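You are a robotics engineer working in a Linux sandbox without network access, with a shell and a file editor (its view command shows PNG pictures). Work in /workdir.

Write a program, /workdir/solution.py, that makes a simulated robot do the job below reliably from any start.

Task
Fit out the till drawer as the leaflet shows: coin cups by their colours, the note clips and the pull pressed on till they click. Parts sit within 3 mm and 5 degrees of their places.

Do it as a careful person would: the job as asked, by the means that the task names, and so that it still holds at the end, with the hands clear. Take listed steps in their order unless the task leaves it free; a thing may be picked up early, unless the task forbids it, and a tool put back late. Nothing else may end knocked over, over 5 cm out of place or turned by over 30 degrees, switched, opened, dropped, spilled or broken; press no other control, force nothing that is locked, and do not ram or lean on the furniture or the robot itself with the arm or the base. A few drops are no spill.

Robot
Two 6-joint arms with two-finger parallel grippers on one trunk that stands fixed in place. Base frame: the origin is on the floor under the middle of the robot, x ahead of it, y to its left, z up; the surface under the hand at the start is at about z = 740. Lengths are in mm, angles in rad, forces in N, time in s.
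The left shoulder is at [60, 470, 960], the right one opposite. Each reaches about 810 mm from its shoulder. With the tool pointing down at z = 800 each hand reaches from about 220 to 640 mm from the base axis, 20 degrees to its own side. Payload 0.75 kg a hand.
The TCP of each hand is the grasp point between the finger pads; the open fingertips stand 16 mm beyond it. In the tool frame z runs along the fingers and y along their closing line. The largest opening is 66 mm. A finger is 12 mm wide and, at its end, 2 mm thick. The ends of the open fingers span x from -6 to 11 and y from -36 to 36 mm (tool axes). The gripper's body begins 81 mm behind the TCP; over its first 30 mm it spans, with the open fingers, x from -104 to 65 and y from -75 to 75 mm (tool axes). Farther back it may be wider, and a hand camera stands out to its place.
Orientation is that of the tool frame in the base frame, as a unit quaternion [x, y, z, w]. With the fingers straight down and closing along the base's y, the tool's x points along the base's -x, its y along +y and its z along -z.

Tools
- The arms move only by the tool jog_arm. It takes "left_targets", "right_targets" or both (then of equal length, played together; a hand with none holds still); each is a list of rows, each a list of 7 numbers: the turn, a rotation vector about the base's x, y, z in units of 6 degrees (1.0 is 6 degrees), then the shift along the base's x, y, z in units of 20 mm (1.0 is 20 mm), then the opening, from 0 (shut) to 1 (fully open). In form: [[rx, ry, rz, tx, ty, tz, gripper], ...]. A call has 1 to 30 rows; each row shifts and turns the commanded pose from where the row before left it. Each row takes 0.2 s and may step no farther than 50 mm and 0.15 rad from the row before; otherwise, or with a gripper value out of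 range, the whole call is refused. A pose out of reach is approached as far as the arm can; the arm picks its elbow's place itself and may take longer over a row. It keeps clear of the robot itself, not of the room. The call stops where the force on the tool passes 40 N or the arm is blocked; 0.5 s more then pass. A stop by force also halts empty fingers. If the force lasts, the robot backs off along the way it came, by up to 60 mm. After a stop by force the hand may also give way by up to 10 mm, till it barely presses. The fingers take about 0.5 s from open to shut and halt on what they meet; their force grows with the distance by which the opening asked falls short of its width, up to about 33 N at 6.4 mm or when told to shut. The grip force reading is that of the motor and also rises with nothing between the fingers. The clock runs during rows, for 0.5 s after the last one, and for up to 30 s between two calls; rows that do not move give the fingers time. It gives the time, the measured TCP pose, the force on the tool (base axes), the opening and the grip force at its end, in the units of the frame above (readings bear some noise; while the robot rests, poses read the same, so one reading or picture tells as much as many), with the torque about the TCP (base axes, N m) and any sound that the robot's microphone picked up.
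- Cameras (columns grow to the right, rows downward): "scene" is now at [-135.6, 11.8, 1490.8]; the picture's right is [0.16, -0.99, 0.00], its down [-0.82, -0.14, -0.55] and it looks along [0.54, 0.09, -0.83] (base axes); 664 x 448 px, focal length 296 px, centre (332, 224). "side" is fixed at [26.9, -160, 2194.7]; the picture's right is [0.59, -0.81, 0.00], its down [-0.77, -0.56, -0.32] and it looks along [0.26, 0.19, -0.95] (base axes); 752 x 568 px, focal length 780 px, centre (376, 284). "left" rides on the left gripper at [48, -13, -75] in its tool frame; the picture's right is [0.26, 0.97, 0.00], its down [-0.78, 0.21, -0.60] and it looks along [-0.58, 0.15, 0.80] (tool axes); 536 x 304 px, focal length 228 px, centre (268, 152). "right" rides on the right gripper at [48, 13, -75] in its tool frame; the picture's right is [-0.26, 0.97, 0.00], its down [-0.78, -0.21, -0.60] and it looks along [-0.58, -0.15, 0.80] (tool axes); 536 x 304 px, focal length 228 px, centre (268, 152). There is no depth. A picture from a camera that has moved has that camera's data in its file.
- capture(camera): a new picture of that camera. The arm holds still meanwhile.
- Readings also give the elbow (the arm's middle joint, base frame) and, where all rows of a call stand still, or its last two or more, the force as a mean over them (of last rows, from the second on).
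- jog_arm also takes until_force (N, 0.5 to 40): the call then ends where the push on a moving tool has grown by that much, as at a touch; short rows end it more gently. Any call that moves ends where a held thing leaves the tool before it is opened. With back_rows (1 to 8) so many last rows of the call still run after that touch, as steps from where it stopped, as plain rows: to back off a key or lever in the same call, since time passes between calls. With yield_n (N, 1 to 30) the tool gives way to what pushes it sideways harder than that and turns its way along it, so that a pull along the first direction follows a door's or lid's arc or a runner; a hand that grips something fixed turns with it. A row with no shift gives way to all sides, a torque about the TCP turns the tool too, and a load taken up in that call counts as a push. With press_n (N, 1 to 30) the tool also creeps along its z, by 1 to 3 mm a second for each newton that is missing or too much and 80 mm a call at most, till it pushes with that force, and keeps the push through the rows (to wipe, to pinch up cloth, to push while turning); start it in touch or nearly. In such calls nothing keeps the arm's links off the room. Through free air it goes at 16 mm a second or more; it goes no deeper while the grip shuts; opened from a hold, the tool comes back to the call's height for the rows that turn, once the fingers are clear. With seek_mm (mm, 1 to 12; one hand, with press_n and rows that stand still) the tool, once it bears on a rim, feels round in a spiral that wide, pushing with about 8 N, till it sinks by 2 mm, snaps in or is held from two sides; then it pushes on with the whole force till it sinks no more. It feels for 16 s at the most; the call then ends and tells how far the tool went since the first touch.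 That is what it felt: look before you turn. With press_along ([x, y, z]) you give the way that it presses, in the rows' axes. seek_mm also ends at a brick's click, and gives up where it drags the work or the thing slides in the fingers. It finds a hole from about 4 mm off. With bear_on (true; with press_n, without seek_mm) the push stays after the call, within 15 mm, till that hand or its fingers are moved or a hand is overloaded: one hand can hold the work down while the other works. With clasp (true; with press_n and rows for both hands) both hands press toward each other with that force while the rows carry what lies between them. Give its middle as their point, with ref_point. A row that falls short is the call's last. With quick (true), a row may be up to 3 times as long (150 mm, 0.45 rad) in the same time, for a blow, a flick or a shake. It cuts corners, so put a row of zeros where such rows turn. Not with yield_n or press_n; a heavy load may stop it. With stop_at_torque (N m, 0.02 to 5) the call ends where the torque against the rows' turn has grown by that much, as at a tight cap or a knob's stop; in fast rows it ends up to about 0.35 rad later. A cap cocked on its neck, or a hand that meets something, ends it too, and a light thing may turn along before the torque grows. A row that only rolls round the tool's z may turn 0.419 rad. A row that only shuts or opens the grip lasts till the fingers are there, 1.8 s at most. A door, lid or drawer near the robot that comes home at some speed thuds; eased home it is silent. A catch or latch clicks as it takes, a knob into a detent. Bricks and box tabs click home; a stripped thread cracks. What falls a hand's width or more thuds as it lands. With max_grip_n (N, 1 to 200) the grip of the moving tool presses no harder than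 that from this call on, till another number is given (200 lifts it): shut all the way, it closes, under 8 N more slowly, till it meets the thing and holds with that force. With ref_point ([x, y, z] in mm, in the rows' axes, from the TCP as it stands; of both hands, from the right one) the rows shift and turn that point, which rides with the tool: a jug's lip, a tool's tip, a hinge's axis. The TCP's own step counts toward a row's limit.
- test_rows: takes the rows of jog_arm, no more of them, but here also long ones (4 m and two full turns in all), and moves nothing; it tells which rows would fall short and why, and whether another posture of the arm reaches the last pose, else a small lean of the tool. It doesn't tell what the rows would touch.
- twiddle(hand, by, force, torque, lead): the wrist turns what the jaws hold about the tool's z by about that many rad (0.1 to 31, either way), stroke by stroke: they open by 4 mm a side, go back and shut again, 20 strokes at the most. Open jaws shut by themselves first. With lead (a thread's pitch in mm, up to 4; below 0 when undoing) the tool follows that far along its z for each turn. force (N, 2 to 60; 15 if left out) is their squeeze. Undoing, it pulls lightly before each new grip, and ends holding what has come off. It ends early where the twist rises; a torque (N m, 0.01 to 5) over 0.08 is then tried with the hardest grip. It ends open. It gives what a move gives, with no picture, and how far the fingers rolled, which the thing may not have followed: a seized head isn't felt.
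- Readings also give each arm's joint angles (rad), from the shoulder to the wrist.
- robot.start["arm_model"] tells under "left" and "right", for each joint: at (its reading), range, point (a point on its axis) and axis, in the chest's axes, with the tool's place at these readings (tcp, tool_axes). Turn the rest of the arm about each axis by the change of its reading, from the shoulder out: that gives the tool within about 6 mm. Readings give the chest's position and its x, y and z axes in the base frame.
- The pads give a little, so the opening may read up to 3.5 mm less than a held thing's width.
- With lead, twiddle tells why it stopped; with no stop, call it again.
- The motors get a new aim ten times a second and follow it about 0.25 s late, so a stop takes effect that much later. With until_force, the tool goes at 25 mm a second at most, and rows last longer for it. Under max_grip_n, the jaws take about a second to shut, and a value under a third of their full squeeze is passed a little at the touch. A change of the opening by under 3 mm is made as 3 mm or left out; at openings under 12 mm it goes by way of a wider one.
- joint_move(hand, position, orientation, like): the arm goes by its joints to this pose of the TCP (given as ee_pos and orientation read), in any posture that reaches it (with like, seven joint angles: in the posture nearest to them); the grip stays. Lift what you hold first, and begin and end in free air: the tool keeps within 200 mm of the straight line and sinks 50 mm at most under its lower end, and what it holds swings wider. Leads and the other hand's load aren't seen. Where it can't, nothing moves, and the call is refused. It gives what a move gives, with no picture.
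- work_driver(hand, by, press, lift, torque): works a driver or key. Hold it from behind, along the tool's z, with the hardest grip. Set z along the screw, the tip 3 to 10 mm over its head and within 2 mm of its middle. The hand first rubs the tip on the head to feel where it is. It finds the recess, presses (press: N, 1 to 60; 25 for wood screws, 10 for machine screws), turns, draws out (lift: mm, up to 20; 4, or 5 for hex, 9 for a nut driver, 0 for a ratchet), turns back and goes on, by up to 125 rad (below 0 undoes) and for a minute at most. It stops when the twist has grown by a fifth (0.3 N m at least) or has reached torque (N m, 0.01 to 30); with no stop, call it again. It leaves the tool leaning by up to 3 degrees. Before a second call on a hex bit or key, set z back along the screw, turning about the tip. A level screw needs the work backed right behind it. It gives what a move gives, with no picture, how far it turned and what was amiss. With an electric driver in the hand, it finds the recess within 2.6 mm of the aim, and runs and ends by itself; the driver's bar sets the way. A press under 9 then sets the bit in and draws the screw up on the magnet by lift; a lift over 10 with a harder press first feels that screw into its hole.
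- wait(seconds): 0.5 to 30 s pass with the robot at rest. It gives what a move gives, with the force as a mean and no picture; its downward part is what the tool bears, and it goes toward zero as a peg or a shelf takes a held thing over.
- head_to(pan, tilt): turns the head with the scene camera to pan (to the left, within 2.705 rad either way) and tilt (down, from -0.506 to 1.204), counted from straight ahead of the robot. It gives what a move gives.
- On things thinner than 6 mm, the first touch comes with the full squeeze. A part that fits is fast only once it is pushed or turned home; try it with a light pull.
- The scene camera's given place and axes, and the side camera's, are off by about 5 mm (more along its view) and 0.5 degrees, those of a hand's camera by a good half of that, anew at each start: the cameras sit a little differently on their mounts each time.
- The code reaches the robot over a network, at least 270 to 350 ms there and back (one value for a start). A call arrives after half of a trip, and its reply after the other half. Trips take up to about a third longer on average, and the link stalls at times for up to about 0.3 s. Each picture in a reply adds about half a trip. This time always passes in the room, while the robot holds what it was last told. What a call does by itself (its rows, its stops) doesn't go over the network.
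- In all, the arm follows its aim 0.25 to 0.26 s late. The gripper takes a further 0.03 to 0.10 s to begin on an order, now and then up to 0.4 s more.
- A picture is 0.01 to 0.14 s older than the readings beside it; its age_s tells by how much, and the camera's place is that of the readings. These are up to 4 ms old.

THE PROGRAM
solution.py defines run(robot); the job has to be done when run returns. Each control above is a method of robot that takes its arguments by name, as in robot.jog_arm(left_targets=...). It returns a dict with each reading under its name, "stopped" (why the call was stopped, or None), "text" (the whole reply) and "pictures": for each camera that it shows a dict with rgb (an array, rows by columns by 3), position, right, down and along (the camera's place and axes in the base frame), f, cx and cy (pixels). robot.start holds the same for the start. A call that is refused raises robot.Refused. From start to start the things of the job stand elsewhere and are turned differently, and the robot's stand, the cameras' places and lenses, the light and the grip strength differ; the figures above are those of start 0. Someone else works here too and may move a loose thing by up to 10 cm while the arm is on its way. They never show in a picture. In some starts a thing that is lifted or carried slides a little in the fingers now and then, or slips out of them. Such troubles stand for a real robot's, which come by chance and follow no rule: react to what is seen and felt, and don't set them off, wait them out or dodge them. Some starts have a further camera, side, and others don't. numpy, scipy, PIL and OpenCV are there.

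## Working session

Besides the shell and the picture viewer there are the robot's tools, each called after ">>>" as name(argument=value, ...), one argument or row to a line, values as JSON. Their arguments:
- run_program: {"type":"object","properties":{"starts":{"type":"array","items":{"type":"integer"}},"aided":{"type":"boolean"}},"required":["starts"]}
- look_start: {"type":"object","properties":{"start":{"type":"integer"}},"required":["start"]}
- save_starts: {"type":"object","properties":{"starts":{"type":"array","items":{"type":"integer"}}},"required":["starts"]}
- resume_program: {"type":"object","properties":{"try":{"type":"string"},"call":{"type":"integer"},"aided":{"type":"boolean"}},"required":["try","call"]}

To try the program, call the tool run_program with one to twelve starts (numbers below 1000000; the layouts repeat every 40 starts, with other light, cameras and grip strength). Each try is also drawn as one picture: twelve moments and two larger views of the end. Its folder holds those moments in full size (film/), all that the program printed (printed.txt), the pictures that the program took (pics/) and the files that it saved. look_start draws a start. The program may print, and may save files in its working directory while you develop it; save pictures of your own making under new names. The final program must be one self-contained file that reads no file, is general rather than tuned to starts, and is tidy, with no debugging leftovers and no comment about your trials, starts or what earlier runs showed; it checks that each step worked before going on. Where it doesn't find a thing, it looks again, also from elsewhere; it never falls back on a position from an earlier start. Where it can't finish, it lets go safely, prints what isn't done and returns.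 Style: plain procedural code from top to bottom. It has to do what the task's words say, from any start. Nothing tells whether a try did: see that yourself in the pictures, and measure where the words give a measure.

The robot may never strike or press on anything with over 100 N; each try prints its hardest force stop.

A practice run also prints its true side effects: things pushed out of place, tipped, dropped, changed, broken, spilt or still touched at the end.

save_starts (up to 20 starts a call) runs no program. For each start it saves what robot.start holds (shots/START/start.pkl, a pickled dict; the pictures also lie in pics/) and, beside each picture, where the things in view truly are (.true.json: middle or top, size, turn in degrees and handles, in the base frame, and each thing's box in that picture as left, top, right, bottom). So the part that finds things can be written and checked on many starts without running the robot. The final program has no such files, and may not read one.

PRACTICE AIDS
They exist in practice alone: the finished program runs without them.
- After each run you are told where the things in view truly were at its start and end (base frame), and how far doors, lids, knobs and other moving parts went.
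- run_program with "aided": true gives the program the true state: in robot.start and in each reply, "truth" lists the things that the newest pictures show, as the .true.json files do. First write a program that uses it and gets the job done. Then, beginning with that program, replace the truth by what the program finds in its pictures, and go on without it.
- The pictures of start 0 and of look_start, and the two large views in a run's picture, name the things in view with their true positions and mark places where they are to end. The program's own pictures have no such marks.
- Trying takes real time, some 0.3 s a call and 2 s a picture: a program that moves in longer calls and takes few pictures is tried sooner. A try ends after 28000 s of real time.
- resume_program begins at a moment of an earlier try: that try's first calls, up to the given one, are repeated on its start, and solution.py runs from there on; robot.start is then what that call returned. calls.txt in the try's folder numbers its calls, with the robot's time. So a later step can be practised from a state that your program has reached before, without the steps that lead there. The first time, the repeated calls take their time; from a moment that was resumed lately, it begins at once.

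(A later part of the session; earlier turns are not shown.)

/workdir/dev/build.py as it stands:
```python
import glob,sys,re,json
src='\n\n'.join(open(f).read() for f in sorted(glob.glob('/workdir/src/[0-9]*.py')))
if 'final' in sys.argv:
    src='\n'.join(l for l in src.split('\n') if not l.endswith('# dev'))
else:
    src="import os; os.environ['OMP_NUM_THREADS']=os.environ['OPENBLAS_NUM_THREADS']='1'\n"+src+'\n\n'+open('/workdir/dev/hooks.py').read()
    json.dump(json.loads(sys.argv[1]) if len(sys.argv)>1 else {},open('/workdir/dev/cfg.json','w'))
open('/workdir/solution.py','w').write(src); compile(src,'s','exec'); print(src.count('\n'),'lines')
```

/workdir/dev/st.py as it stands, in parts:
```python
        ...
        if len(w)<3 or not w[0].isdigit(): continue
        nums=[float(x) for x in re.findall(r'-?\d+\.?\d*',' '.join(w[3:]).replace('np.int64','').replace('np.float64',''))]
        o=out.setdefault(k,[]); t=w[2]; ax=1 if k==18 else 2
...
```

```bash
cd /workdir && cat dev/sub.py; awk '$1>=104 && $1<=232' runs/035_start98/trace.txt | grep -v "fit \|finds\|detect\|way round" | sed 's/np.int64//g; s/np.float64//g' | grep -v "truth.*box\|truth before" | cut -c1-150
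```

```text
def sub(p,a,b):
    import glob; p=glob.glob('/workdir/src/%02d_*.py'%p)[0] if isinstance(p,int) else p
    s=open(p).read(); assert s.count(a)==1,(p,s.count(a),a); open(p,'w').write(s.replace(a,b))
def swap(p,start,end,new):
    import glob; p=glob.glob('/workdir/src/%02d_*.py'%p)[0]
    s=open(p).read(); i=s.index(start); j=s.index(end,i+1) if end else len(s); open(p,'w').write(s[:i]+new+s[j:])
104 215 RESULT front True False [-0.12 -0.7   0.93] [-0.02  0.54  1.38]
104 215     truth after oak front [ 2.  -0.2  1.1] 170.0 90
104 215 STEP 18 pull cpu 16 real 238
104 215 pick cost 9.57 ['pull', 'left'] [(66), 13]
113 231 closed left pull 10.0 9.3
114 234 direct [inf inf]
114 234 change 18.61 9.24
120 246 pick cost 3.39 ['pull', 'left'] [(69), 13]
128 262 closed left pull 10.0 9.0
129 264 direct [3.17  inf]
129 264 change 18.59 11.37
133 271 doubt 0.86
135 278 doubt 0.72
137 283 doubt 0.58
140 286 aim [ 0.35 -9.82 -0.52] [ 0.51 -9.45 -0.17]
143 302 pressed 1.13 [-6.4, 8.7, 1.7]
145 302 height [ 0.12 -1.7  -0.44] [ 0.55 -0.97  0.69]
145 302     truth pressed oak front [0.7 0.4 1. ] 170.0 90
145 302     truth pressed brass pull [-0.1 -0.7  0.1] 170.0 91
150 312 box grip right 10 9.9
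151 314 MARK F18/9
152 316 MARK F18/14
153 318 MARK C28/19
154 319 MARK C32/23
155 321   reply jog_arm stopped in row 4 (left hand): the force on the tool passed its limit at 40 N (the readings are from after the stop); the comma
155 321 MARK C-5/1
156 323   reply jog_arm None {'stops so far': '1, the hardest at 40 N'}
156 323 MARK C22/17
157 325   reply jog_arm None {'stops so far': '1, the hardest at 40 N'}
158 327   reply jog_arm None {'stops so far': '1, the hardest at 40 N'}
159 329   reply jog_arm None {'stops so far': '1, the hardest at 40 N'}
159 329 MARK E9/3
160 331   reply jog_arm None {'stops so far': '1, the hardest at 40 N'}
161 332   reply jog_arm None {'stops so far': '1, the hardest at 40 N'}
162 334   reply jog_arm None {'stops so far': '1, the hardest at 40 N'}
162 334 pressed 18.44 [9.2, -10.9, -2.5]
164 334 height [ -3.69 -23.15   8.8 ] [ -0.5  -15.7   11.76]
164 334     truth pressed oak front [1.1 0.2 1. ] 168.0 90
164 334     truth pressed brass pull [ 0.2  1.2 -1. ] 172.0 87
165 337   reply jog_arm None {'stops so far': '1, the hardest at 40 N'}
165 337 pressed 26.83 [8.6, -10.2, -2.9]
167 337 height [-11.07 -27.08  19.35] [ -8.08 -19.79  20.16]
167 337     truth pressed oak front [0.8 0.3 1. ] 168.0 90
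167 337     truth pressed brass pull [ 1.   0.6 -0.4] 173.0 88
168 340   reply jog_arm None {'stops so far': '1, the hardest at 40 N'}
170 340 doubt 0.99
171 342   reply joint_move None {'stops so far': '1, the hardest at 40 N'}
172 346   reply jog_arm None {'stops so far': '1, the hardest at 40 N'}
173 346 doubt 0.95
174 351   reply jog_arm None {'stops so far': '1, the hardest at 40 N'}
175 351 doubt 0.63
176 355   reply jog_arm None {'stops so far': '1, the hardest at 40 N'}
178 355 aim [ -0.65 -11.49   4.27] [ -0.39 -11.03   4.98]
179 359   reply jog_arm None {'stops so far': '1, the hardest at 40 N'}
181 359 aim [ -0.51 -10.87  -3.33] [ -0.04 -10.63  -1.24]
182 362   reply jog_arm None {'stops so far': '1, the hardest at 40 N'}
183 362 aim [ -0.23 -10.65  -0.44] [ -0.11 -10.45  -0.11]
184 370   reply jog_arm None {'stops so far': '1, the hardest at 40 N'}
185 376   reply jog_arm None {'stops so far': '1, the hardest at 40 N'}
186 378   reply jog_arm None {'stops so far': '1, the hardest at 40 N'}
186 378 pressed 0.86 [-4.8, 7.0, -0.3]
188 378 height [ 1.36 -4.64  0.3 ] [ 1.78 -4.29  2.01]
188 378     truth pressed oak front [0.2 0.9 1. ] 167.0 90
188 378     truth pressed brass pull [-0.7  0.   0.1] 168.0 90
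189 383   reply jog_arm None {'stops so far': '1, the hardest at 40 N'}
191 386   reply jog_arm None {'stops so far': '1, the hardest at 40 N'}
192 388   reply jog_arm None {'stops so far': '1, the hardest at 40 N'}
193 389   reply jog_arm None {'stops so far': '1, the hardest at 40 N'}
193 389 box grip right 10 9.9
194 391   reply jog_arm None {'stops so far': '1, the hardest at 40 N'}
194 391 MARK F10/7
195 393   reply jog_arm None {'stops so far': '1, the hardest at 40 N'}
195 393 MARK F11/13
196 394   reply jog_arm None {'stops so far': '1, the hardest at 40 N'}
196 394 MARK C28/21
197 396   reply jog_arm None {'stops so far': '1, the hardest at 40 N'}
197 396 MARK C31/23
198 398   reply jog_arm None {'stops so far': '1, the hardest at 40 N'}
198 398 MARK C32/30
199 399   reply jog_arm None {'left hand out of reach, approached as far as the arm can': 'row 2 (row 2: joint 2 at its end (1 is at the shoulder); sh
199 399 MARK C30/33
200 401   reply jog_arm None {'stops so far': '1, the hardest at 40 N'}
201 403   reply jog_arm None {'stops so far': '1, the hardest at 40 N'}
202 405   reply jog_arm None {'stops so far': '1, the hardest at 40 N'}
202 405 MARK E4/1
203 407   reply jog_arm None {'stops so far': '1, the hardest at 40 N'}
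204 408   reply jog_arm None {'stops so far': '1, the hardest at 40 N'}
205 410   reply jog_arm None {'stops so far': '1, the hardest at 40 N'}
205 410 pressed 23.06 [9.0, -11.2, -3.2]
207 410 height [ -4.34 -26.41   2.11] [ -2.54 -21.98   4.11]
207 410     truth pressed oak front [-0.6  0.5  1. ] 166.0 90
207 410     truth pressed brass pull [ 0.7  0.5 -0.1] 169.0 89
208 413   reply jog_arm None {'stops so far': '1, the hardest at 40 N'}
208 413 pressed 29.7 [-6.4, 6.4, -0.6]
210 413 height [ -6.94 -29.7    6.85] [ -5.02 -24.94   9.  ]
210 413     truth pressed oak front [-0.2  0.3  1. ] 166.0 90
210 413     truth pressed brass pull [ 0.3 -0.3 -0.3] 169.0 89
211 416   reply jog_arm None {'stops so far': '1, the hardest at 40 N'}
213 416 doubt 0.96
214 419   reply joint_move None {'stops so far': '1, the hardest at 40 N'}
215 425   reply jog_arm None {'stops so far': '1, the hardest at 40 N'}
216 425 doubt 0.66
217 431   reply jog_arm None {'stops so far': '1, the hardest at 40 N'}
218 431 doubt 0.65
219 434   reply jog_arm None {'stops so far': '1, the hardest at 40 N'}
221 437   reply jog_arm None {'stops so far': '1, the hardest at 40 N'}
223 437 aim [  0.43 -11.19   4.75] [  0.68 -10.61   5.08]
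224 441   reply jog_arm None {'stops so far': '1, the hardest at 40 N'}
226 441 aim [ -0.42 -10.9    0.97] [ -0.41 -10.87   0.99]
227 445   reply jog_arm None {'stops so far': '1, the hardest at 40 N'}
228 445 aim [  0.14 -10.98   0.04] [  0.17 -10.87   0.14]
228 445 TROUBLE the pull does not go in
229 448   reply jog_arm None {'stops so far': '1, the hardest at 40 N'}
230 449   reply jog_arm None {'stops so far': '1, the hardest at 40 N'}
231 451   reply jog_arm None {'stops so far': '1, the hardest at 40 N'}
231 451 direct [inf inf]
231 451 change inf inf
232 455   reply jog_arm None {'stops so far': '1, the hardest at 40 N'}
```

```bash
cd /workdir && cat src/13_handle.py src/11_kinds.py
```

```text
# ---------------------------------------------------------------- taking, passing and setting down

def grasp_of(part):
    """The index of the listed grasp that is nearest to the way in which the part is held."""
    probes = np.array([PAD, PAD + [20, 0, 0], PAD - [0, 0, 30]])
    return norm(apply(part.kind.grasps.frames, probes) - apply(inv(part.M), probes), axis=2).sum(1).argmin()


def close_on(arm, part, index):
    """Shuts the fingers on the part. The pads centre it and turn it square to themselves."""
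    grasp, width = part.kind.grasps.frames[index], part.kind.grasps.widths[index]
    set_fingers(arm, 0, max_grip_n=part.kind.force)
    dev_note('closed', arm.name, part.name, width, arm.width)  # dev
    if not width - 5.5 < arm.width < width + 2.5:
        set_fingers(arm, width + 14)
        raise Trouble('the fingers did not close on the %s as they should' % part.name)
    M = inv(arm.M) @ pose(part)
    across, pinch = (M @ grasp)[:3, Y], apply(M @ grasp, PAD)
    square = frame_of(np.r_[0, 0, 0, np.cross(across, [0, 1, 0])])
    M = shift(*pinch * [1, 0, 1]) @ square @ shift(*-pinch) @ M
    if part.parent is not None and part.parent.side:
        part.parent.held = None
    put(part, arm, arm.M @ M, spread_of((1, .15, 1), (.25, 1.5, .15)), arm.M @ shift(*PAD))
    arm.held, part.width = part, min(arm.width, width - .7)


def let_go(arm, extra=10):
    """Opens the fingers; the part stays where it is."""
    part, arm.held = arm.held, None
    put(part, None, pose(part), spread_of((1.5, 1.5, 1), (1, 1, 1.5)))
    set_fingers(arm, part.width + 1 + extra)


def take(part, arm, index, extra):
    """Comes down on a part that rests, and grips it."""
    grasp, width = part.kind.grasps.frames[index], part.kind.grasps.widths[index]
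    park(other(arm))
    arm.opening, expected = 66., pose(part)
    travel(arm, shift(z=HOVER) @ expected @ grasp)
    loosen(part, part.kind.leeway / 16)
    seen = look(arm.camera, part)
    if not seen or certainty(part) < 3:
        if not inspect(part):
            lose(part)
            raise Trouble('the %s is not where it was' % part.name)
        part.leads = part.leads + 1
        return False
    if np.abs(apply(pose(part), part.shape.corners) - apply(expected, part.shape.corners)).max() > 12:
        return False
    arm.opening, across = min(width + extra, 66), (pose(part) @ grasp)[:3, Y]
    up = unit([0, 0, 1] - across[Z] * across)
    slide(arm, shift(*30 * up) @ pose(part) @ grasp, 15)
    if look(arm.camera, part) is False:
        lift(arm, 40)
        return False
    part.misses += 1
    slide(arm, shift(*14 * up) @ pose(part) @ grasp, 10)
    if norm(gap(arm.M, shift(*14 * up) @ pose(part) @ grasp)[:3]) > 2:
        settle(arm, shift(*14 * up) @ pose(part) @ grasp, -up, 1)
    slide(arm, pose(part) @ grasp, 5)
    try:
        if norm(gap(arm.M, pose(part) @ grasp)[:3]) > 4:
            raise Trouble('the fingers met something on the way to the %s' % part.name)
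        close_on(arm, part, index)
    except Trouble:
        lift(arm)
        loosen(part, *leeway(part))
        raise
    part.misses = 0
    return True


def check_held(arm):
    """Looks how the part lies in the fingers."""
    part = arm.held
    loosen(part, spread_of((1.5, 0, 1.5), (0, 1.5, 0)), arm.M @ shift(*PAD))
    return look(arm.camera, part)


def pass_on(giver, index, M):
    """The other hand takes the part by the given grasp, with the giver's tool at frame M."""
    taker, part = other(giver), giver.held
    grasp, width = part.kind.grasps.frames[index], part.kind.grasps.widths[index]
    park(taker)
    travel(giver, M)
    check_held(giver)
    taker.opening = min(width + 20, 66)
    travel(taker, pose(part) @ grasp @ shift(z=-55))
    look(taker.camera, part)
    slide(taker, pose(part) @ grasp @ shift(z=-25))
    look(taker.camera, part)
    slide(taker, pose(part) @ grasp @ shift(z=-7), 8)
    slide(taker, pose(part) @ grasp, 5)
    given = part.width
    try:
        close_on(taker, part, index)
    except Trouble:
        slide(taker, taker.M @ shift(z=-55))
        raise
    set_fingers(giver, given + 16)
    slide(giver, giver.M @ shift(z=-55))
    park(giver)


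def set_down(arm, M):
    """Sets the held part down so that it rests at frame M."""
    part = arm.held
    park(other(arm))
    box_was = pose(world.box)
    travel(arm, shift(z=HOVER) @ M @ inv(part.M))
    check_held(arm)
    if in_box(M[:3, 3]):
        M = pose(world.box) @ inv(box_was) @ M
    slide(arm, shift(z=8) @ M @ inv(part.M))
    slide(arm, shift(z=-1.5) @ M @ inv(part.M), 4, learning=0)
    let_go(arm)
    lift(arm)


def put_away(arm):
    """Sets the held part down in any way in which it can rest."""
    part = arm.held
    for k in np.argsort(part.kind.rest_costs[:, grasp_of(part)]):
        M = free_spot(part, part.kind.rests[k], [(arm, inv(part.M), part.width)], [(world.box_room, pose(world.box))])
        if M is not None:
            return set_down(arm, M)
    raise Trouble('no free spot for the %s' % part.name)


def empty_hands():
    for arm in world.arms:
        if arm.held:
            put_away(arm)


def nudge(part):
    """Pushes a part that cannot be taken toward more room and nearer to an arm."""
    count, choices = 8000, []
    skin, others = apply(pose(part), part.shape.skin), bodies_on_table(part)
    middle, turns, touches = skin.mean(0), rng.uniform(-np.pi, np.pi, (3, count)), rng.choice(skin, count)
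    ways = spin(Z, turns[0])[:, :3, X]
    starts = spin(Z, turns[1]) @ spin(Y, np.pi - rng.uniform(0, 1.1, count)) @ spin(Z, turns[2]) @ shift(*-TIP)
    starts[:, :3, 3] += touches - 12 * ways - [0, 0, 5]
    ends = starts.copy()
    ends[:, :3, 3] += 50 * ways
    room = room_around(rng.choice(skin, 60) + 38 * ways[:, None] + [0, 0, 3], others, 12, -np.inf).min(1)
    losses = norm(middle + 38 * ways - [400, np.copysign(330, middle[Y]), TABLE], axis=1) / 5 + np.where(room > 0, -room / 2, np.inf)
    losses += np.abs(np.cross(touches - middle, ways)[:, Z]) / 6 + touches[:, Z] / 4
    for arm in world.arms:
        best = cheapest(strain(arm, starts) + strain(arm, ends) + losses, 400)
        costs = stance_cost(arm, starts[best], 0, bodies_on_table()) + stance_cost(arm, ends[best], 0, others) + losses[best]
        choices += [(costs[k], arm, best[k]) for k in cheapest(costs, 1)]
    if not choices:
        raise Trouble('the %s can be neither taken nor pushed' % part.name)
    _, arm, k = min(choices, key=lambda choice: choice[0])
    dev_note('MARK', 'NUDGE')  # dev
    park(other(arm))
    arm.opening = 0
    travel(arm, shift(z=HOVER) @ starts[k])
    slide(arm, shift(z=10) @ starts[k])
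    lose(part)
    slide(arm, starts[k], 5, learning=0)
    slide(arm, ends[k], 5, learning=0)
    lift(arm)


def change_grip(arm, place, limit):
    """Passes the held part on or sets it down, if that leads home at a cost under the limit.
    Each kind of change that is tried costs more from then on, so that no way is tried for ever."""
    part, kind, grasps, side = arm.held, place.kind, place.kind.grasps, int(arm is world.arms[1])
    for _ in range(8):
        taking = onward_costs(place) + grasps.costs
        passing = np.where(kind.apart[grasp_of(part)], place.passing[side] + taking[1 - side], np.inf)
        setting = place.setting[side, :, :, None] + (kind.rest_costs + kind.rest_costs[:, [grasp_of(part)]])[:, None] + taking
        dev_note('change', passing.min(), setting.min())  # dev
        if min(passing.min(), setting.min()) >= limit:
            break
        if passing.min() < setting.min():
            for index in cheapest(passing, 10):
                place.passing[side] += .5
                M = meeting(arm, grasps.frames[index], grasps.widths[index])
                if M is not None:
                    pass_on(arm, index, M)
                    return True
        else:
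            rest, taker, _ = np.unravel_index(setting.argmin(), setting.shape)
            for index in cheapest(setting[rest, taker], 5):
                place.setting[side, rest, taker] += 2
                M = free_spot(part, kind.rests[rest], [(arm, inv(part.M), part.width), (world.arms[taker], grasps.frames[index], grasps.widths[index])])
                if M is not None:
                    set_down(arm, M)
                    return True
    return False
# ---------------------------------------------------------------- the kinds of things, and how a hand can hold them

PAD, TIP = np.array([2.3, 0, 11]), np.array([2.6, 0, 16])
PASSING, SETTING_DOWN = 6., 6.


def grasps_on(shape, sites):
    """All ways to pinch a shape. A site is (point between the pads, closing direction, width, cost)."""
    rows = []
    for point, across, width, cost in sites:
        base = shift(*point)
        base[:3, :3] = Rotation.align_vectors([across], [[0, 1, 0]])[0].as_matrix()
        rows += [(base @ spin(Y, lean) @ spin(Z, turn) @ shift(*-PAD), width, cost)
                 for lean in np.arange(0, 360, 15) * DEG for turn in (0, np.pi)]
    frames, widths, costs = map(np.array, zip(*rows))
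    clear = np.all([hand_room(arm, frames, widths + 2, [(shape, np.eye(4))], 2, -np.inf) > .5 for arm in world.arms], 0)
    return Record(frames=frames[clear], widths=widths[clear], costs=costs[clear])


def make_kind(name, shape, sites=(), turns=(np.eye(4),), alike=(), unlike=(), **more):
    """turns: the ways it can rest on the table, the usual ones first. homes: the frames it can have in its holder.
    Turned by a frame in alike it is the same; by one in unlike it only looks much the same."""
    traits = dict(usual=1, plain=True, force=200, holder=None, least=16, sure=.42, fair=.38, push=12, snaps=False,
                  leeway=spread_of((6, 6, .5), (.4, .4, min(8, 300 / shape.radius))))
    return Record(name=name, shape=shape, grasps=grasps_on(shape, sites) if sites else None, unlike=unlike,
                  rests=[resting(shape, turn) for turn in turns], alike=np.array([np.eye(4), *alike]), **{**traits, **more})


def make_kinds():
    ex, ey, ez = np.eye(3)
    upright, half = [np.eye(4)], [spin(axis, np.pi) for axis in (X, Y, Z)]
    flat, aside = ([spin(axis, s * np.pi / 2) for s in (-1, 1)] for axis in (X, Y))

    def board(name, shape, spots, turns, **more):
        _, thick, tall = shape.high - shape.low
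        sites = [((x, 0, s * (tall / 2 - 9)), ey, round(thick), (x / 70) ** 2) for x in spots for s in (-1, 1)]
        sites += [((x, s * (5 - thick / 4), 0), ez, tall, 2 + (x / 70) ** 2) for x in spots for s in (-1, 1)]
        homes = np.array([shift(0, y, 4 + tall / 2) @ turn for y in np.arange(-170, 171, 2) for turn in upright + half[2:]])
        pokes = [((x, 0, tall / 2), np.pi / 2) for x in spots]
        return make_kind(name, shape, sites, turns, holder='rack', homes=homes, pokes=pokes,
                         leeway=spread_of((5, 5, 2), (1, 1, 2)), **more)

    walls = [((x, 111, 34), ey, 10, 0) for x in (-130, -88, -56, -16, 16, 56, 88, 130)] + [((0, 111, 40), ey, 10, 1)]
    walls += [((x, y, 44), ex, 11, 0) for x in (-146.5, 146.5) for y in (-91, -53, -5, 40, 85)]
    kinds = [make_kind('box', box_shape(), walls, least=60, fair=.47, leeway=spread_of((7, 7, .1), (.03, .03, 2))),
             make_kind('leaflet', leaflet_shape(), leeway=spread_of((8, 8, .5), (4, 4, 3))),
             make_kind('rack', rack_shape(), sure=.22), make_kind('rail', rail_shape(), sure=.35),
             board('long divider', divider_shape(290, SHORT_SLOTS, 1, 'walnut'), (-96, -48, -18, 18, 48, 96), flat,
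                   alike=half[2:], unlike=half[:1], usual=0, entry=46, guided=40, push=0),
             board('short divider', divider_shape(208, (-87, -31), -1, 'birch'), (-59, -10, 20, 50, 78), flat,
                   unlike=half, usual=0, entry=34, guided=8),
             board('front', front_shape(), (-90, -45, 0, 45, 90), upright + flat, unlike=half[2:], entry=46, guided=40)]
    sites = [(np.multiply(point, s), *more) for s in (-1, 1) for point, *more in
             [((0, 0, 14.5), ey, 49, 0), ((0, 0, 13.5), ex, 32, .5), ((12, 0, 0), ey, 49, 2), ((0, 19, 0), ex, 32, 2)]]
    pokes = [((0, 23 * s, 20), np.pi / 2) for s in (-1, 1)] + [((14.5 * s, 0, 20), 0) for s in (-1, 1)]
    kinds += [make_kind(colour + ' cup', cup_shape(colour), sites, upright + [flat[0], aside[0], half[0]], alike=half[2:],
                        unlike=half[:1], entry=40, guided=18, pokes=pokes, force=15, push=6, plain=colour != 'grey') for colour in ('red', 'yellow', 'grey')]
    sites = [((0, 0, 13.5), ex, 20, .5), ((0, 0, 13.3), ey, 16.4, 0), ((0, 0, -8), ey, 16.4, 3), ((0, 0, 6), ex, 20, 2)]
    sites += [((0, y, z), across, width, 2) for y, z in [(-36, -8.3), (-60, -18.3)] for across, width in [(ex, 16.2), ((0, -.385, .923), 2.7)]]
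    kinds.append(make_kind('note clip', clip_shape(), sites, aside + [spin(X, -12.5 * DEG), spin(X, 155 * DEG)], holder='rail',
                           homes=np.array([shift(x, 0, 27.3) @ turn for x in np.arange(-100, 101, 2) for turn in upright + half[2:]]),
                           usual=2, plain=False, entry=10.5, guided=6, pokes=[((0, 0, 16.5), yaw) for yaw in (0, np.pi / 2)], push=28, snaps=True))
    sites = [((x, -10, z), ey, 10, abs(x) / 10) for x in (-7, 0, 7) for z in (-5.3, 5.3)]
    sites += [((x, -10, 0), ez, 15.6, 2 + abs(x) / 20) for x in (-30, 0, 30)]
    kinds.append(make_kind('pull', pull_shape(), sites, upright + flat[1:], alike=half[1:2], entry=8, guided=5, push=0, snaps=True))
    return {kind.name: kind for kind in kinds}


def list_places():
    """The leaflet's steps: which kind of part goes where in the box, and along which way.
    Cups come in on a slant, which sets the first of two against its wall and the second against the first."""
    ex, ey, ez = np.eye(3)
    places = []

    def add(name, M, way=-ez, slant=0 * ex, beyond=0 * ex):
        kind = world.kinds[name]
        setting = SETTING_DOWN + 3 * (1 - np.eye(2))[:, None] + 6 * (np.arange(len(kind.rests)) >= kind.usual)[:, None]
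        places.append(Record(number=len(places), kind=kind, M=M, way=way, slant=slant, beyond=beyond, part=None, clicks=0, done=False, box_tries=0,
                             passing=np.full(2, PASSING), setting=setting))

    for y in LONG_SLOTS[::-1]:
        add('long divider', shift(0, y, FLOOR + 13))
    for x in SHORT_SLOTS:
        add('short divider', shift(x, 6, FLOOR + 13) @ spin(Z, np.pi / 2))
    add('front', shift(0, FRONT_SLOT, FLOOR + 23))
    for k, colour in enumerate(3 * ['red'] + 3 * ['yellow'] + 2 * ['grey']):
        side = -1 if k < 6 else 1
        add(colour + ' cup', shift(NOTCHES[k // 2] + side * (16.5, -16.5)[k % 2], np.mean(LONG_SLOTS), FLOOR + 20),
            slant=.16 * side * ex, beyond=(1.5, 4.9)[k % 2] * side * ex)
    for x in NOTCHES:
        add('note clip', shift(x, 111, 36))
    add('pull', shift(0, FRONT_SLOT - 13, FLOOR + 23), ey)
    return places


def add_thing(kind):
    return add_node(kind.name, None, None, spread_of(0, 0), kind.shape, kind=kind, seen=None, last=None, misses=0, leads=np.zeros(0))
```

```bash
cd /workdir/dev && cat hooks.py | head -90; cat ck.py
```

```text
# ---- dev hooks (not in the final program)
import os, pickle, time, sys, glob, json, traceback
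np.set_printoptions(precision=2, suppress=True, linewidth=170)
class DevStop(BaseException): pass
DEV = Record(begun=0., calls=0, t=0., out=None, pics=[], jogs=[], last=None, truth=None, n=0, t0=time.time())
def dev_note(*a):
    if DEV.out is None: DEV.out = open('trace.txt', 'w')
    print('%d %.0f' % (DEV.calls, DEV.t), *[round(float(x), 2) if isinstance(x, (float, np.floating)) else x for x in a], file=DEV.out, flush=True)
def dev_robot(robot):
    def wrap(name):
        def call(**kw):
            r = getattr(robot, name)(**kw); DEV.calls += 1; DEV.t = r.get('time_s', DEV.t); DEV.last = r
            odd = {k: v for k, v in r.items() if v is not None and k not in robot.start and k not in ("truth", "taken", "pictures") and v != "" and 'joints allow' not in k and 'mean' not in k}
            if 'click' in r['text'] or 'sound' in r['text']: dev_note('SOUND', [l for l in r['text'].split('\n') if 'click' in l or 'sound' in l])
            if odd or r.get('stopped'): dev_note('  reply', name, r.get('stopped'), odd)
            if DEV.t - DEV.begun > CFG.get('limit', 500): dev_note('LIMIT'); raise DevStop()
            return r
        return call
    return Record(start=robot.start, Refused=robot.Refused, **{n: wrap(n) for n in ('jog_arm', 'capture', 'joint_move', 'head_to', 'wait')})
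def dev_reply(arm, rows, reply): pass
def dev_jog(arm, touching):
    r = DEV.last
    with open('jogs.pkl', 'ab') as f: pickle.dump(dict(call=DEV.calls, side=arm.side, aim=arm.aim, want=arm.want, q=arm.q, way=arm.way, sag=arm.sag, touching=touching, synced=arm.synced, held=arm.held and arm.held.name, F=np.r_[r[arm.name + '_wrist_force'], r[arm.name + '_wrist_torque']]), f)
def dev_snap(camera, reply):
    DEV.n += 1; DEV.shot = reply['pictures'][camera.name]; DEV.truth = reply.get('truth'); os.makedirs('v', exist_ok=True)
    cv2.imwrite('v/%d.png' % DEV.calls, np.asarray(DEV.shot['rgb'])[..., 2::-1]); DEV.piccall = DEV.calls
def dev_done(camera):
    with open('views.pkl', 'ab') as f:
        pickle.dump(dict(call=DEV.piccall, cam=camera.name, C=pose(camera), f=DEV.shot['f'], cx=DEV.shot['cx'], cy=DEV.shot['cy'], truth=DEV.truth,
                         bodies=[(n.name + ('%d' % (n.M[1, 3] > 0 or n is n.parent.fingers[1]) if 'finger' in n.name else ''), pose(n)) for n in world.nodes if n.shape is not None and known(n)]), f)
def dev_fit(camera, thing, f, tag=''):
    if f is not None: dev_note('    fit', camera.name[0], thing.name, tag, 'n%d s%.2f w%.2f u%.0f' % (f.count, f.score, f.weakest, f.surprise), 'd%.1f' % norm(f.twist[:3]), '' if quality(f) > thing.kind.fair else 'BAD')
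def dev_truth(tag):
    if not DEV.truth: return
    for t in DEV.truth:
        c = [n for n in [world.box] + world.parts if known(n) and n.name.split()[-1] == t['name'].split()[-1]]
        if not c: continue
        d = [apply(pose(n), np.array([0, 0, 27.]) if n is world.box else np.zeros(3)) - t['centre'] for n in c]; k = np.argmin(norm(d, axis=1))
        if c[k] is world.box or c[k].parent is not None or in_box(pose(c[k])[:3, 3]): dev_note('    truth', tag, t['name'], d[k].round(1), t['yaw'], t['tilt'])
CFG = json.load(open('/workdir/dev/cfg.json'))
def dev_step(k):
    steps = CFG.get('steps')
    if steps is not None and k not in steps and k >= 0: return False
    dev_note('STEP', k, world.places[k].kind.name, 'cpu %.0f' % time.process_time(), 'real %.0f' % (time.time() - DEV.t0))
    robot, world.robot = world.robot, None; DEV.begun = DEV.t
    for n in world.nodes:
        if hasattr(n, 'pic'): n.pic = Record(f=n.pic.f, size=n.pic.size, centre=n.pic.centre)
    with open('ck_%d.pkl' % DEV.calls, 'wb') as f: pickle.dump((DEV.calls, DEV.t, world), f)
    open('ck_%d_%.1f.t' % (DEV.calls, DEV.t), 'w'); world.robot = robot
    return True
def dev_resume(robot):
    if robot.start['time_s'] < 1: return False
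    src = CFG['resume']
    DEV.calls, DEV.t, w = pickle.load(open('/workdir/runs/%s/ck_%d.pkl' % tuple(src), 'rb'))
    vars(world).update(vars(w)); world.robot = robot; DEV.begun = DEV.t
    exec(CFG.get('exec', ''))
    if CFG.get('rekind'):
        for name, kind in make_kinds().items(): vars(world.kinds[name]).update(vars(kind))
        for n in [world.box] + world.parts: n.shape = n.kind.shape
    return True
def dev_survey():
    for arm in world.arms: park(arm)
    snap(world.scene); dev_done(world.scene); out = []
    for t in DEV.truth or []:
        c = [n for n in [world.box] + world.parts if known(n) and n.name.split()[-1] == t['name'].split()[-1] and ('divider' not in n.name or n.name == t['name'])]
        if not c: out.append(t['name'] + ' MISSING'); continue
        d = [apply(pose(n), n.shape.middle) - t['centre'] for n in c]; k = np.argmin(norm(d, axis=1))
        out.append('%s%s %.0f' % (t['name'].split()[-1][0], '' if certainty(c[k]) > 3 else '?', norm(d[k])))
    print('SURVEY t=%.0f' % DEV.t, ' '.join(out), 'unknown:', [n.name for n in world.fixtures + world.parts if not known(n)])
def dev_state():
    return ' '.join('%d%s' % (p.number, '' if p.done else '!') for p in world.places if p.number in CFG.get('steps', range(19)))
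def run(robot):
    global print
    robot = dev_robot(robot); say = print; times = []
    print = lambda *a, **k: say(*a, **k) if 'file' in k or 'SURVEY' in str(a[0]) else None
    try:
        if not dev_resume(robot):
            set_up(robot)
            if not any(try_to(survey) for _ in range(3)): return
            dev_step(-2)
            any(try_to(bring_box, world.places) for _ in range(3))
        for k, place in enumerate(world.places):
            if not place.done and dev_step(k):
                try: place.done = any(try_to(advance, place, attempt // 5) for attempt in range(30))
                except DevStop:
                    DEV.begun = DEV.t; try_to(recover)
                except Exception:
                    dev_note('CRASH', traceback.format_exc()); say('CRASH', traceback.format_exc()[-300:]); try_to(recover)
                times.append('%d%s:%.0f' % (k, '' if place.done else '!!', DEV.t))
                if not place.done and (CFG.get('halt') or sum('!' in t for t in times) >= CFG.get('fails', 3)): break
from lib import *
def load(run, call=None):
    d=glob.glob('/workdir/runs/'+run+'*')[0]
    calls=sorted(int(f.split('ck_')[1][:-4]) for f in glob.glob(d+'/ck_*.pkl'))
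    call=calls[0] if call is None else max(c for c in calls if c<=call)
    _,_,w=pickle.load(open('%s/ck_%d.pkl'%(d,call),'rb')); vars(world).update(vars(w)); return call
```

```bash
cd /workdir && cat src/05_state.py; grep -n "def pull_shape" -A12 src/04_shapes.py; grep -n "def front_shape" -A10 src/04_shapes.py
```

```text
# ---------------------------------------------------------------- what is known, and how well

world = Record(nodes=[], cov=np.zeros((0, 0)))


def spread_of(mm, degrees):
    return np.diag(np.r_[np.broadcast_to(mm, 3), np.broadcast_to(degrees, 3) * DEG] ** 2)


def add_node(name, parent, M, spread, shape=None, **more):
    """Something with six unknowns in the filter. Its frame M is counted from its parent's and is None till found."""
    n = len(world.cov)
    node = Record(name=name, parent=parent, M=M, shape=shape, slot=slice(n, n + 6), side=0, **more)
    world.nodes.append(node)
    world.cov = np.pad(world.cov, (0, 6))
    doubt(node, spread)
    return node


def doubt(node, spread):
    world.cov[node.slot] = world.cov[:, node.slot] = 0
    world.cov[node.slot, node.slot] = spread


def pose(node):
    return np.eye(4) if node is None else pose(node.parent) @ node.M


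def known(node):
    return node is None or node.M is not None and known(node.parent)


def loosen(thing, spread, about=None):
    """Adds doubt about the thing's place, counted in the given frame, else in the base's axes at the thing."""
    M = pose(thing)
    turn = adjoint(inv(M) @ (shift(*M[:3, 3]) if about is None else about))
    world.cov[thing.slot, thing.slot] += turn @ spread @ turn.T


def put(thing, parent, M, spread, about=None):
    """Takes the thing to be at frame M and to go with the parent from now on."""
    thing.parent, thing.M = parent, inv(pose(parent)) @ M
    doubt(thing, 0)
    loosen(thing, spread, about)


def sway(node):
    """How the node's frame moves, as a twist in the base frame, with each of the filter's unknowns."""
    J = np.zeros((6, len(world.cov)))
    while node is not None:
        if node.side:
            J[:, node.slot] = J[:, node.play.slot] = joint_twists(node.side, backward(node.side, node.M))
        else:
            J[:, node.slot] = adjoint(pose(node))
        node = node.parent
    return J


def relation(thing, viewer):
    """How the thing's frame, seen from the viewer, moves with the unknowns; and the spread that this gives."""
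    J = adjoint(inv(pose(thing))) @ (sway(thing) - sway(viewer))
    return J, J @ world.cov @ J.T + spread_of(.02, .01)


def learn(thing, viewer, fit):
    """Takes a fit of the thing in the viewer's picture into the filter."""
    J, spread = relation(thing, viewer)
    gain = world.cov @ J.T @ inv(np.eye(6) + fit.info @ (spread + spread_of(.08, .04)))
    change = gain @ fit.pull
    world.cov = world.cov - gain @ fit.info @ J @ world.cov
    world.cov = (world.cov + world.cov.T) / 2
    for node in world.nodes:
        if node.side:
            node.offset = node.offset + change[node.slot]
            node.slack = node.slack + change[node.play.slot]
            node.M = forward(node.side, node.q + node.offset + node.slack)
        elif node.M is not None:
            node.M = node.M @ frame_of(change[node.slot])


def camera_frame(shot):
    M = shift(*shot['position'])
    M[:3, :3] = Rotation.from_matrix(np.array([shot['right'], shot['down'], shot['along']]).T).as_matrix()
    return M


def sharpen(side, q, point, place):
    """The joint angles next to q that bring a point of the tool to the place read for it."""
    near = apply(forward(side, q), point)
    return q + np.linalg.pinv(joint_twists(side, q, near)[:3]) @ (place - near)


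def read_joints(reply, name, side):
    return sharpen(side, np.delete(np.array(reply[name + '_joint angles'], float), 2), np.zeros(3), reply[name + '_ee_pos'])


def add_arm(name, side, start):
    q = read_joints(start, name, side)
    arm = add_node(name, None, forward(side, q), spread_of(np.array([1, .7, .7]) * DEG, (2.2, 2.2, 2.8)), hand_shape(side),
                   q=q, offset=np.zeros(6), slack=np.zeros(6), width=66., opening=66., held=None, parked=False, sweep=())
    arm.side, arm.play = side, add_node(name + ' play', None, None, spread_of(0, 0))
    arm.camera = add_node(name, arm, inv(arm.M) @ camera_frame(start['pictures'][name]), spread_of((2.5, 2.5, 5), .4))
    arm.camera.pic, arm.lens = picture(start['pictures'][name]), arm.camera.M[:3, 3].copy()
    arm.fingers = [add_node(name + ' finger', arm, shift(y=33 * s), spread_of(.15, .15), finger_shape(s)) for s in (-1, 1)]
    skins = [finger.shape.skin for finger in arm.fingers] + [arm.shape.skin]
    arm.skin = np.vstack(skins)
    arm.spreads = np.repeat([[0, -1, 0], [0, 1, 0], [0, 0, 0]], [len(points) for points in skins], 0)
    arm.margins = np.clip(-arm.skin[:, Z] - 15, 0, 60) / 10
    return arm


def take_readings(reply):
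    """Counts clicks and brings the arms' frames up to date. A joint that has moved has a new share of its play."""
    world.clicks += any(sound in str(reply.get('heard')) for sound in ('click', 'snap'))
    for arm in world.arms:
        q, arm.width = read_joints(reply, arm.name, arm.side), reply[arm.name + '_width']
        arm.load = np.r_[reply[arm.name + '_wrist_force'], np.multiply(reply[arm.name + '_wrist_torque'], 1000)]
        travel = np.abs(q - arm.q)
        if travel.max() > .004:
            arm.slack = np.zeros(6)
            doubt(arm.play, spread_of(.03 * DEG, .09))
            world.cov[arm.slot, arm.slot] += min(travel.max(), 1) * spread_of(.01 * DEG, .03)
        arm.q, arm.M = q, forward(arm.side, q + arm.offset + arm.slack)
        for finger, s in zip(arm.fingers, (-1, 1)):
            finger.M[Y, 3] = s * arm.width / 2
55:def pull_shape():
56-    """The pegs point to +y; the posts end at y = 7."""
57-    bar = [(-10 + y * a, z * b) for y, z in [(5, 6), (3, 7.8)] for a in (-1, 1) for b in (-1, 1)]
58-    return solid([prism(bar, X, -38, 38)] + [block(x - 6, x + 6, -5, 7, -6, 6) for x in (-24, 24)]
59-                 + [prism(octagon(x, 0, 2.8), Y, 7, 15) for x in (-24, 24)], 'brass')
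60-
61-
62-def rail_shape():
63-    return solid([block(-107, 107, -4.6, 4.6, 0, 27.3), block(-107, 107, 4.6, 34, 0, 4.3)], 'green')
64-
65-
66-def rack_shape():
67-    return solid([block(52 * s, 72 * s, -118, 118, 0, 14) for s in (-1, 1)]
37:def front_shape():
38-    """Origin in the middle; the holes face -y."""
39-    return solid([block(-145, 145, -6, 6, -23, 23)], 'oak', holes=[prism(octagon(x, 0, 3.4), Y, -6.1, -5) for x in (-24, 24)])
40-
41-
42-def cup_shape(colour):
43-    """Origin in the middle."""
44-    return solid([block(-16, 16, -24.5, 24.5, -20, -17)] + [block(13 * s, 16 * s, -24.5, 24.5, -17, 20) for s in (-1, 1)]
45-                 + [block(-13, 13, 21.5 * s, 24.5 * s, -17, 20) for s in (-1, 1)], colour)
46-
47-
```

```bash
cd /workdir/dev && cat mkck.py exp.py; ls e*.py | tail -3; cat $(ls -t e*.py | grep -v exp | head -1)
```

```text
"""mkck.py RUN call : a checkpoint for the moment at which the pull is held in its holes"""
from ov import *
import ck, lib
run=glob.glob('/workdir/runs/'+sys.argv[1]+'*')[0]; call=int(sys.argv[2]); ck.load(sys.argv[1],call); world=lib.world
b=dict([v for v in loadall(run+'/views.pkl') if v['call']>call][0]['bodies']); J=loadall(run+'/jogs.pkl')
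for arm in world.arms:
    j=[j for j in J if j['call']<=call and j['side']==arm.side][-1]
    for k in('aim','want','q','way','sag','synced'): setattr(arm,k,j[k])
    arm.offset=backward(arm.side,b[arm.name])-arm.q; arm.slack=np.zeros(6); imagine(arm); arm.parked=False; arm.opening=arm.width=66.
    if j['held']:
        p=[p for p in world.parts if p.name=='pull'][0]; put(p,arm,b['pull'],spread_of(.3,.3)); arm.held=p; p.width=9.; arm.opening=0; arm.width=9.2
world.box.M=b['box']
pickle.dump((call,0.,world),open(run+'/ck_%d.pkl'%call,'wb'))
"""exp.py FILE: builds solution.py = src + hooks + FILE (which redefines run)"""
import sys,os
os.system("python3 /workdir/dev/build.py '%s'"%(sys.argv[2] if len(sys.argv)>2 else '{}'))
open('/workdir/solution.py','a').write('\n'+open(sys.argv[1]).read())
e30.py
ex.py
exp.py
def tell(tag):
    r=world.robot.capture(camera='scene'); t={x['name']:x for x in r['truth']}; B=pose(world.box)[:3,:3]
    p,f=t.get('brass pull'),t.get('oak front')
    if not hasattr(DEV,'f0'): DEV.f0=np.array(f['centre'])
    print(tag,'clicks',world.clicks-DEV.c0,'pull',p and (((np.array(p['centre'])-f['centre'])@B).round(0),p['yaw'],p['tilt']),'front',((f['centre']-DEV.f0)@B).round(0),f['yaw'])
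def run(robot):
    robot=dev_robot(robot); dev_resume(robot); DEV.begun=robot.start['time_s']; take_readings(robot.start); DEV.c0=world.clicks
    arm=[a for a in world.arms if a.held][0]; helper=other(arm); place=world.places[18]; way=way_in(place); B=pose(world.box)[:3,:3]
    grasps=world.box.kind.grasps; frames=pose(world.box)@grasps.frames
    costs=stance_cost(helper,frames,grasps.widths+14,bodies_on_table()+bodies_of(arm))+(apply(grasps.frames,PAD[None])[:,0,X]/12)**2
    tell('start'); print(costs.min(),frames[costs.argmin()][:3,2])
    grip_box(helper,grasps.frames[costs.argmin()],grasps.widths[costs.argmin()]); tell('gripped')
    M0={a.name:a.M for a in world.arms}; log=[]; K=np.array(CFG['K'])*1000.
    def rec():
        r=world.robot.wait(seconds=1); take_readings(r)
        log.append([(a.side,a.aim,a.q,np.r_[r[a.name+'_wrist_force'],r[a.name+'_wrist_torque']]) for a in world.arms])
        print('   ',*[x for a in (arm,helper) for x in ((np.array(r[a.name+'_wrist_force'])@B).round(0),((apply(a.M,PAD)-apply(M0[a.name],PAD))@B).round(0),(gap(M0[a.name],a.M)[3:]@B/DEG).round(1),'|')])
    rec(); tot=0
    for df in CFG['df']:
        moves=[]
        for a,s in((arm,1),(helper,-1)):
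            rows=[]
            for k in range(4):
                a.sag=a.sag+df/4*(s*way-[0,0,.15])@joint_twists(a.side,a.q+a.offset,apply(a.M,PAD))[:3]/K
                rows+=rows_along(a,(a.want+a.offset+a.slack)[None])
            moves.append((a,rows))
        tot+=df; send(*moves,**(dict(press_n=max(tot-CFG['less'],1),clasp=True) if CFG.get('mode')==1 else dict(yield_n=30) if CFG.get('mode')==2 else {})); print(DEV.last['stopped'],DEV.t); rec(); tell(df)
        print('      lag',[round(norm(gap(forward(a.side,a.q),forward(a.side,a.aim))[:3])) for a in (arm,helper)])
    for f in CFG.get('clasp',[]):
        mid=(world.arms[0].M[:3,3]-world.arms[1].M[:3,3])/2
        send(standing(arm,6),standing(helper,6),press_n=f,clasp=True,ref_point=mid.tolist()); print(DEV.last['stopped'],DEV.last['text'][:200].replace('\n',' ')); rec(); tell('clasp %d'%f)
    pickle.dump(log,open('log.pkl','wb'))
```

```bash
cd /workdir/dev && python3 ov.py 035_start98 2 1 144 145 187 188
```

```text
(no output)
```

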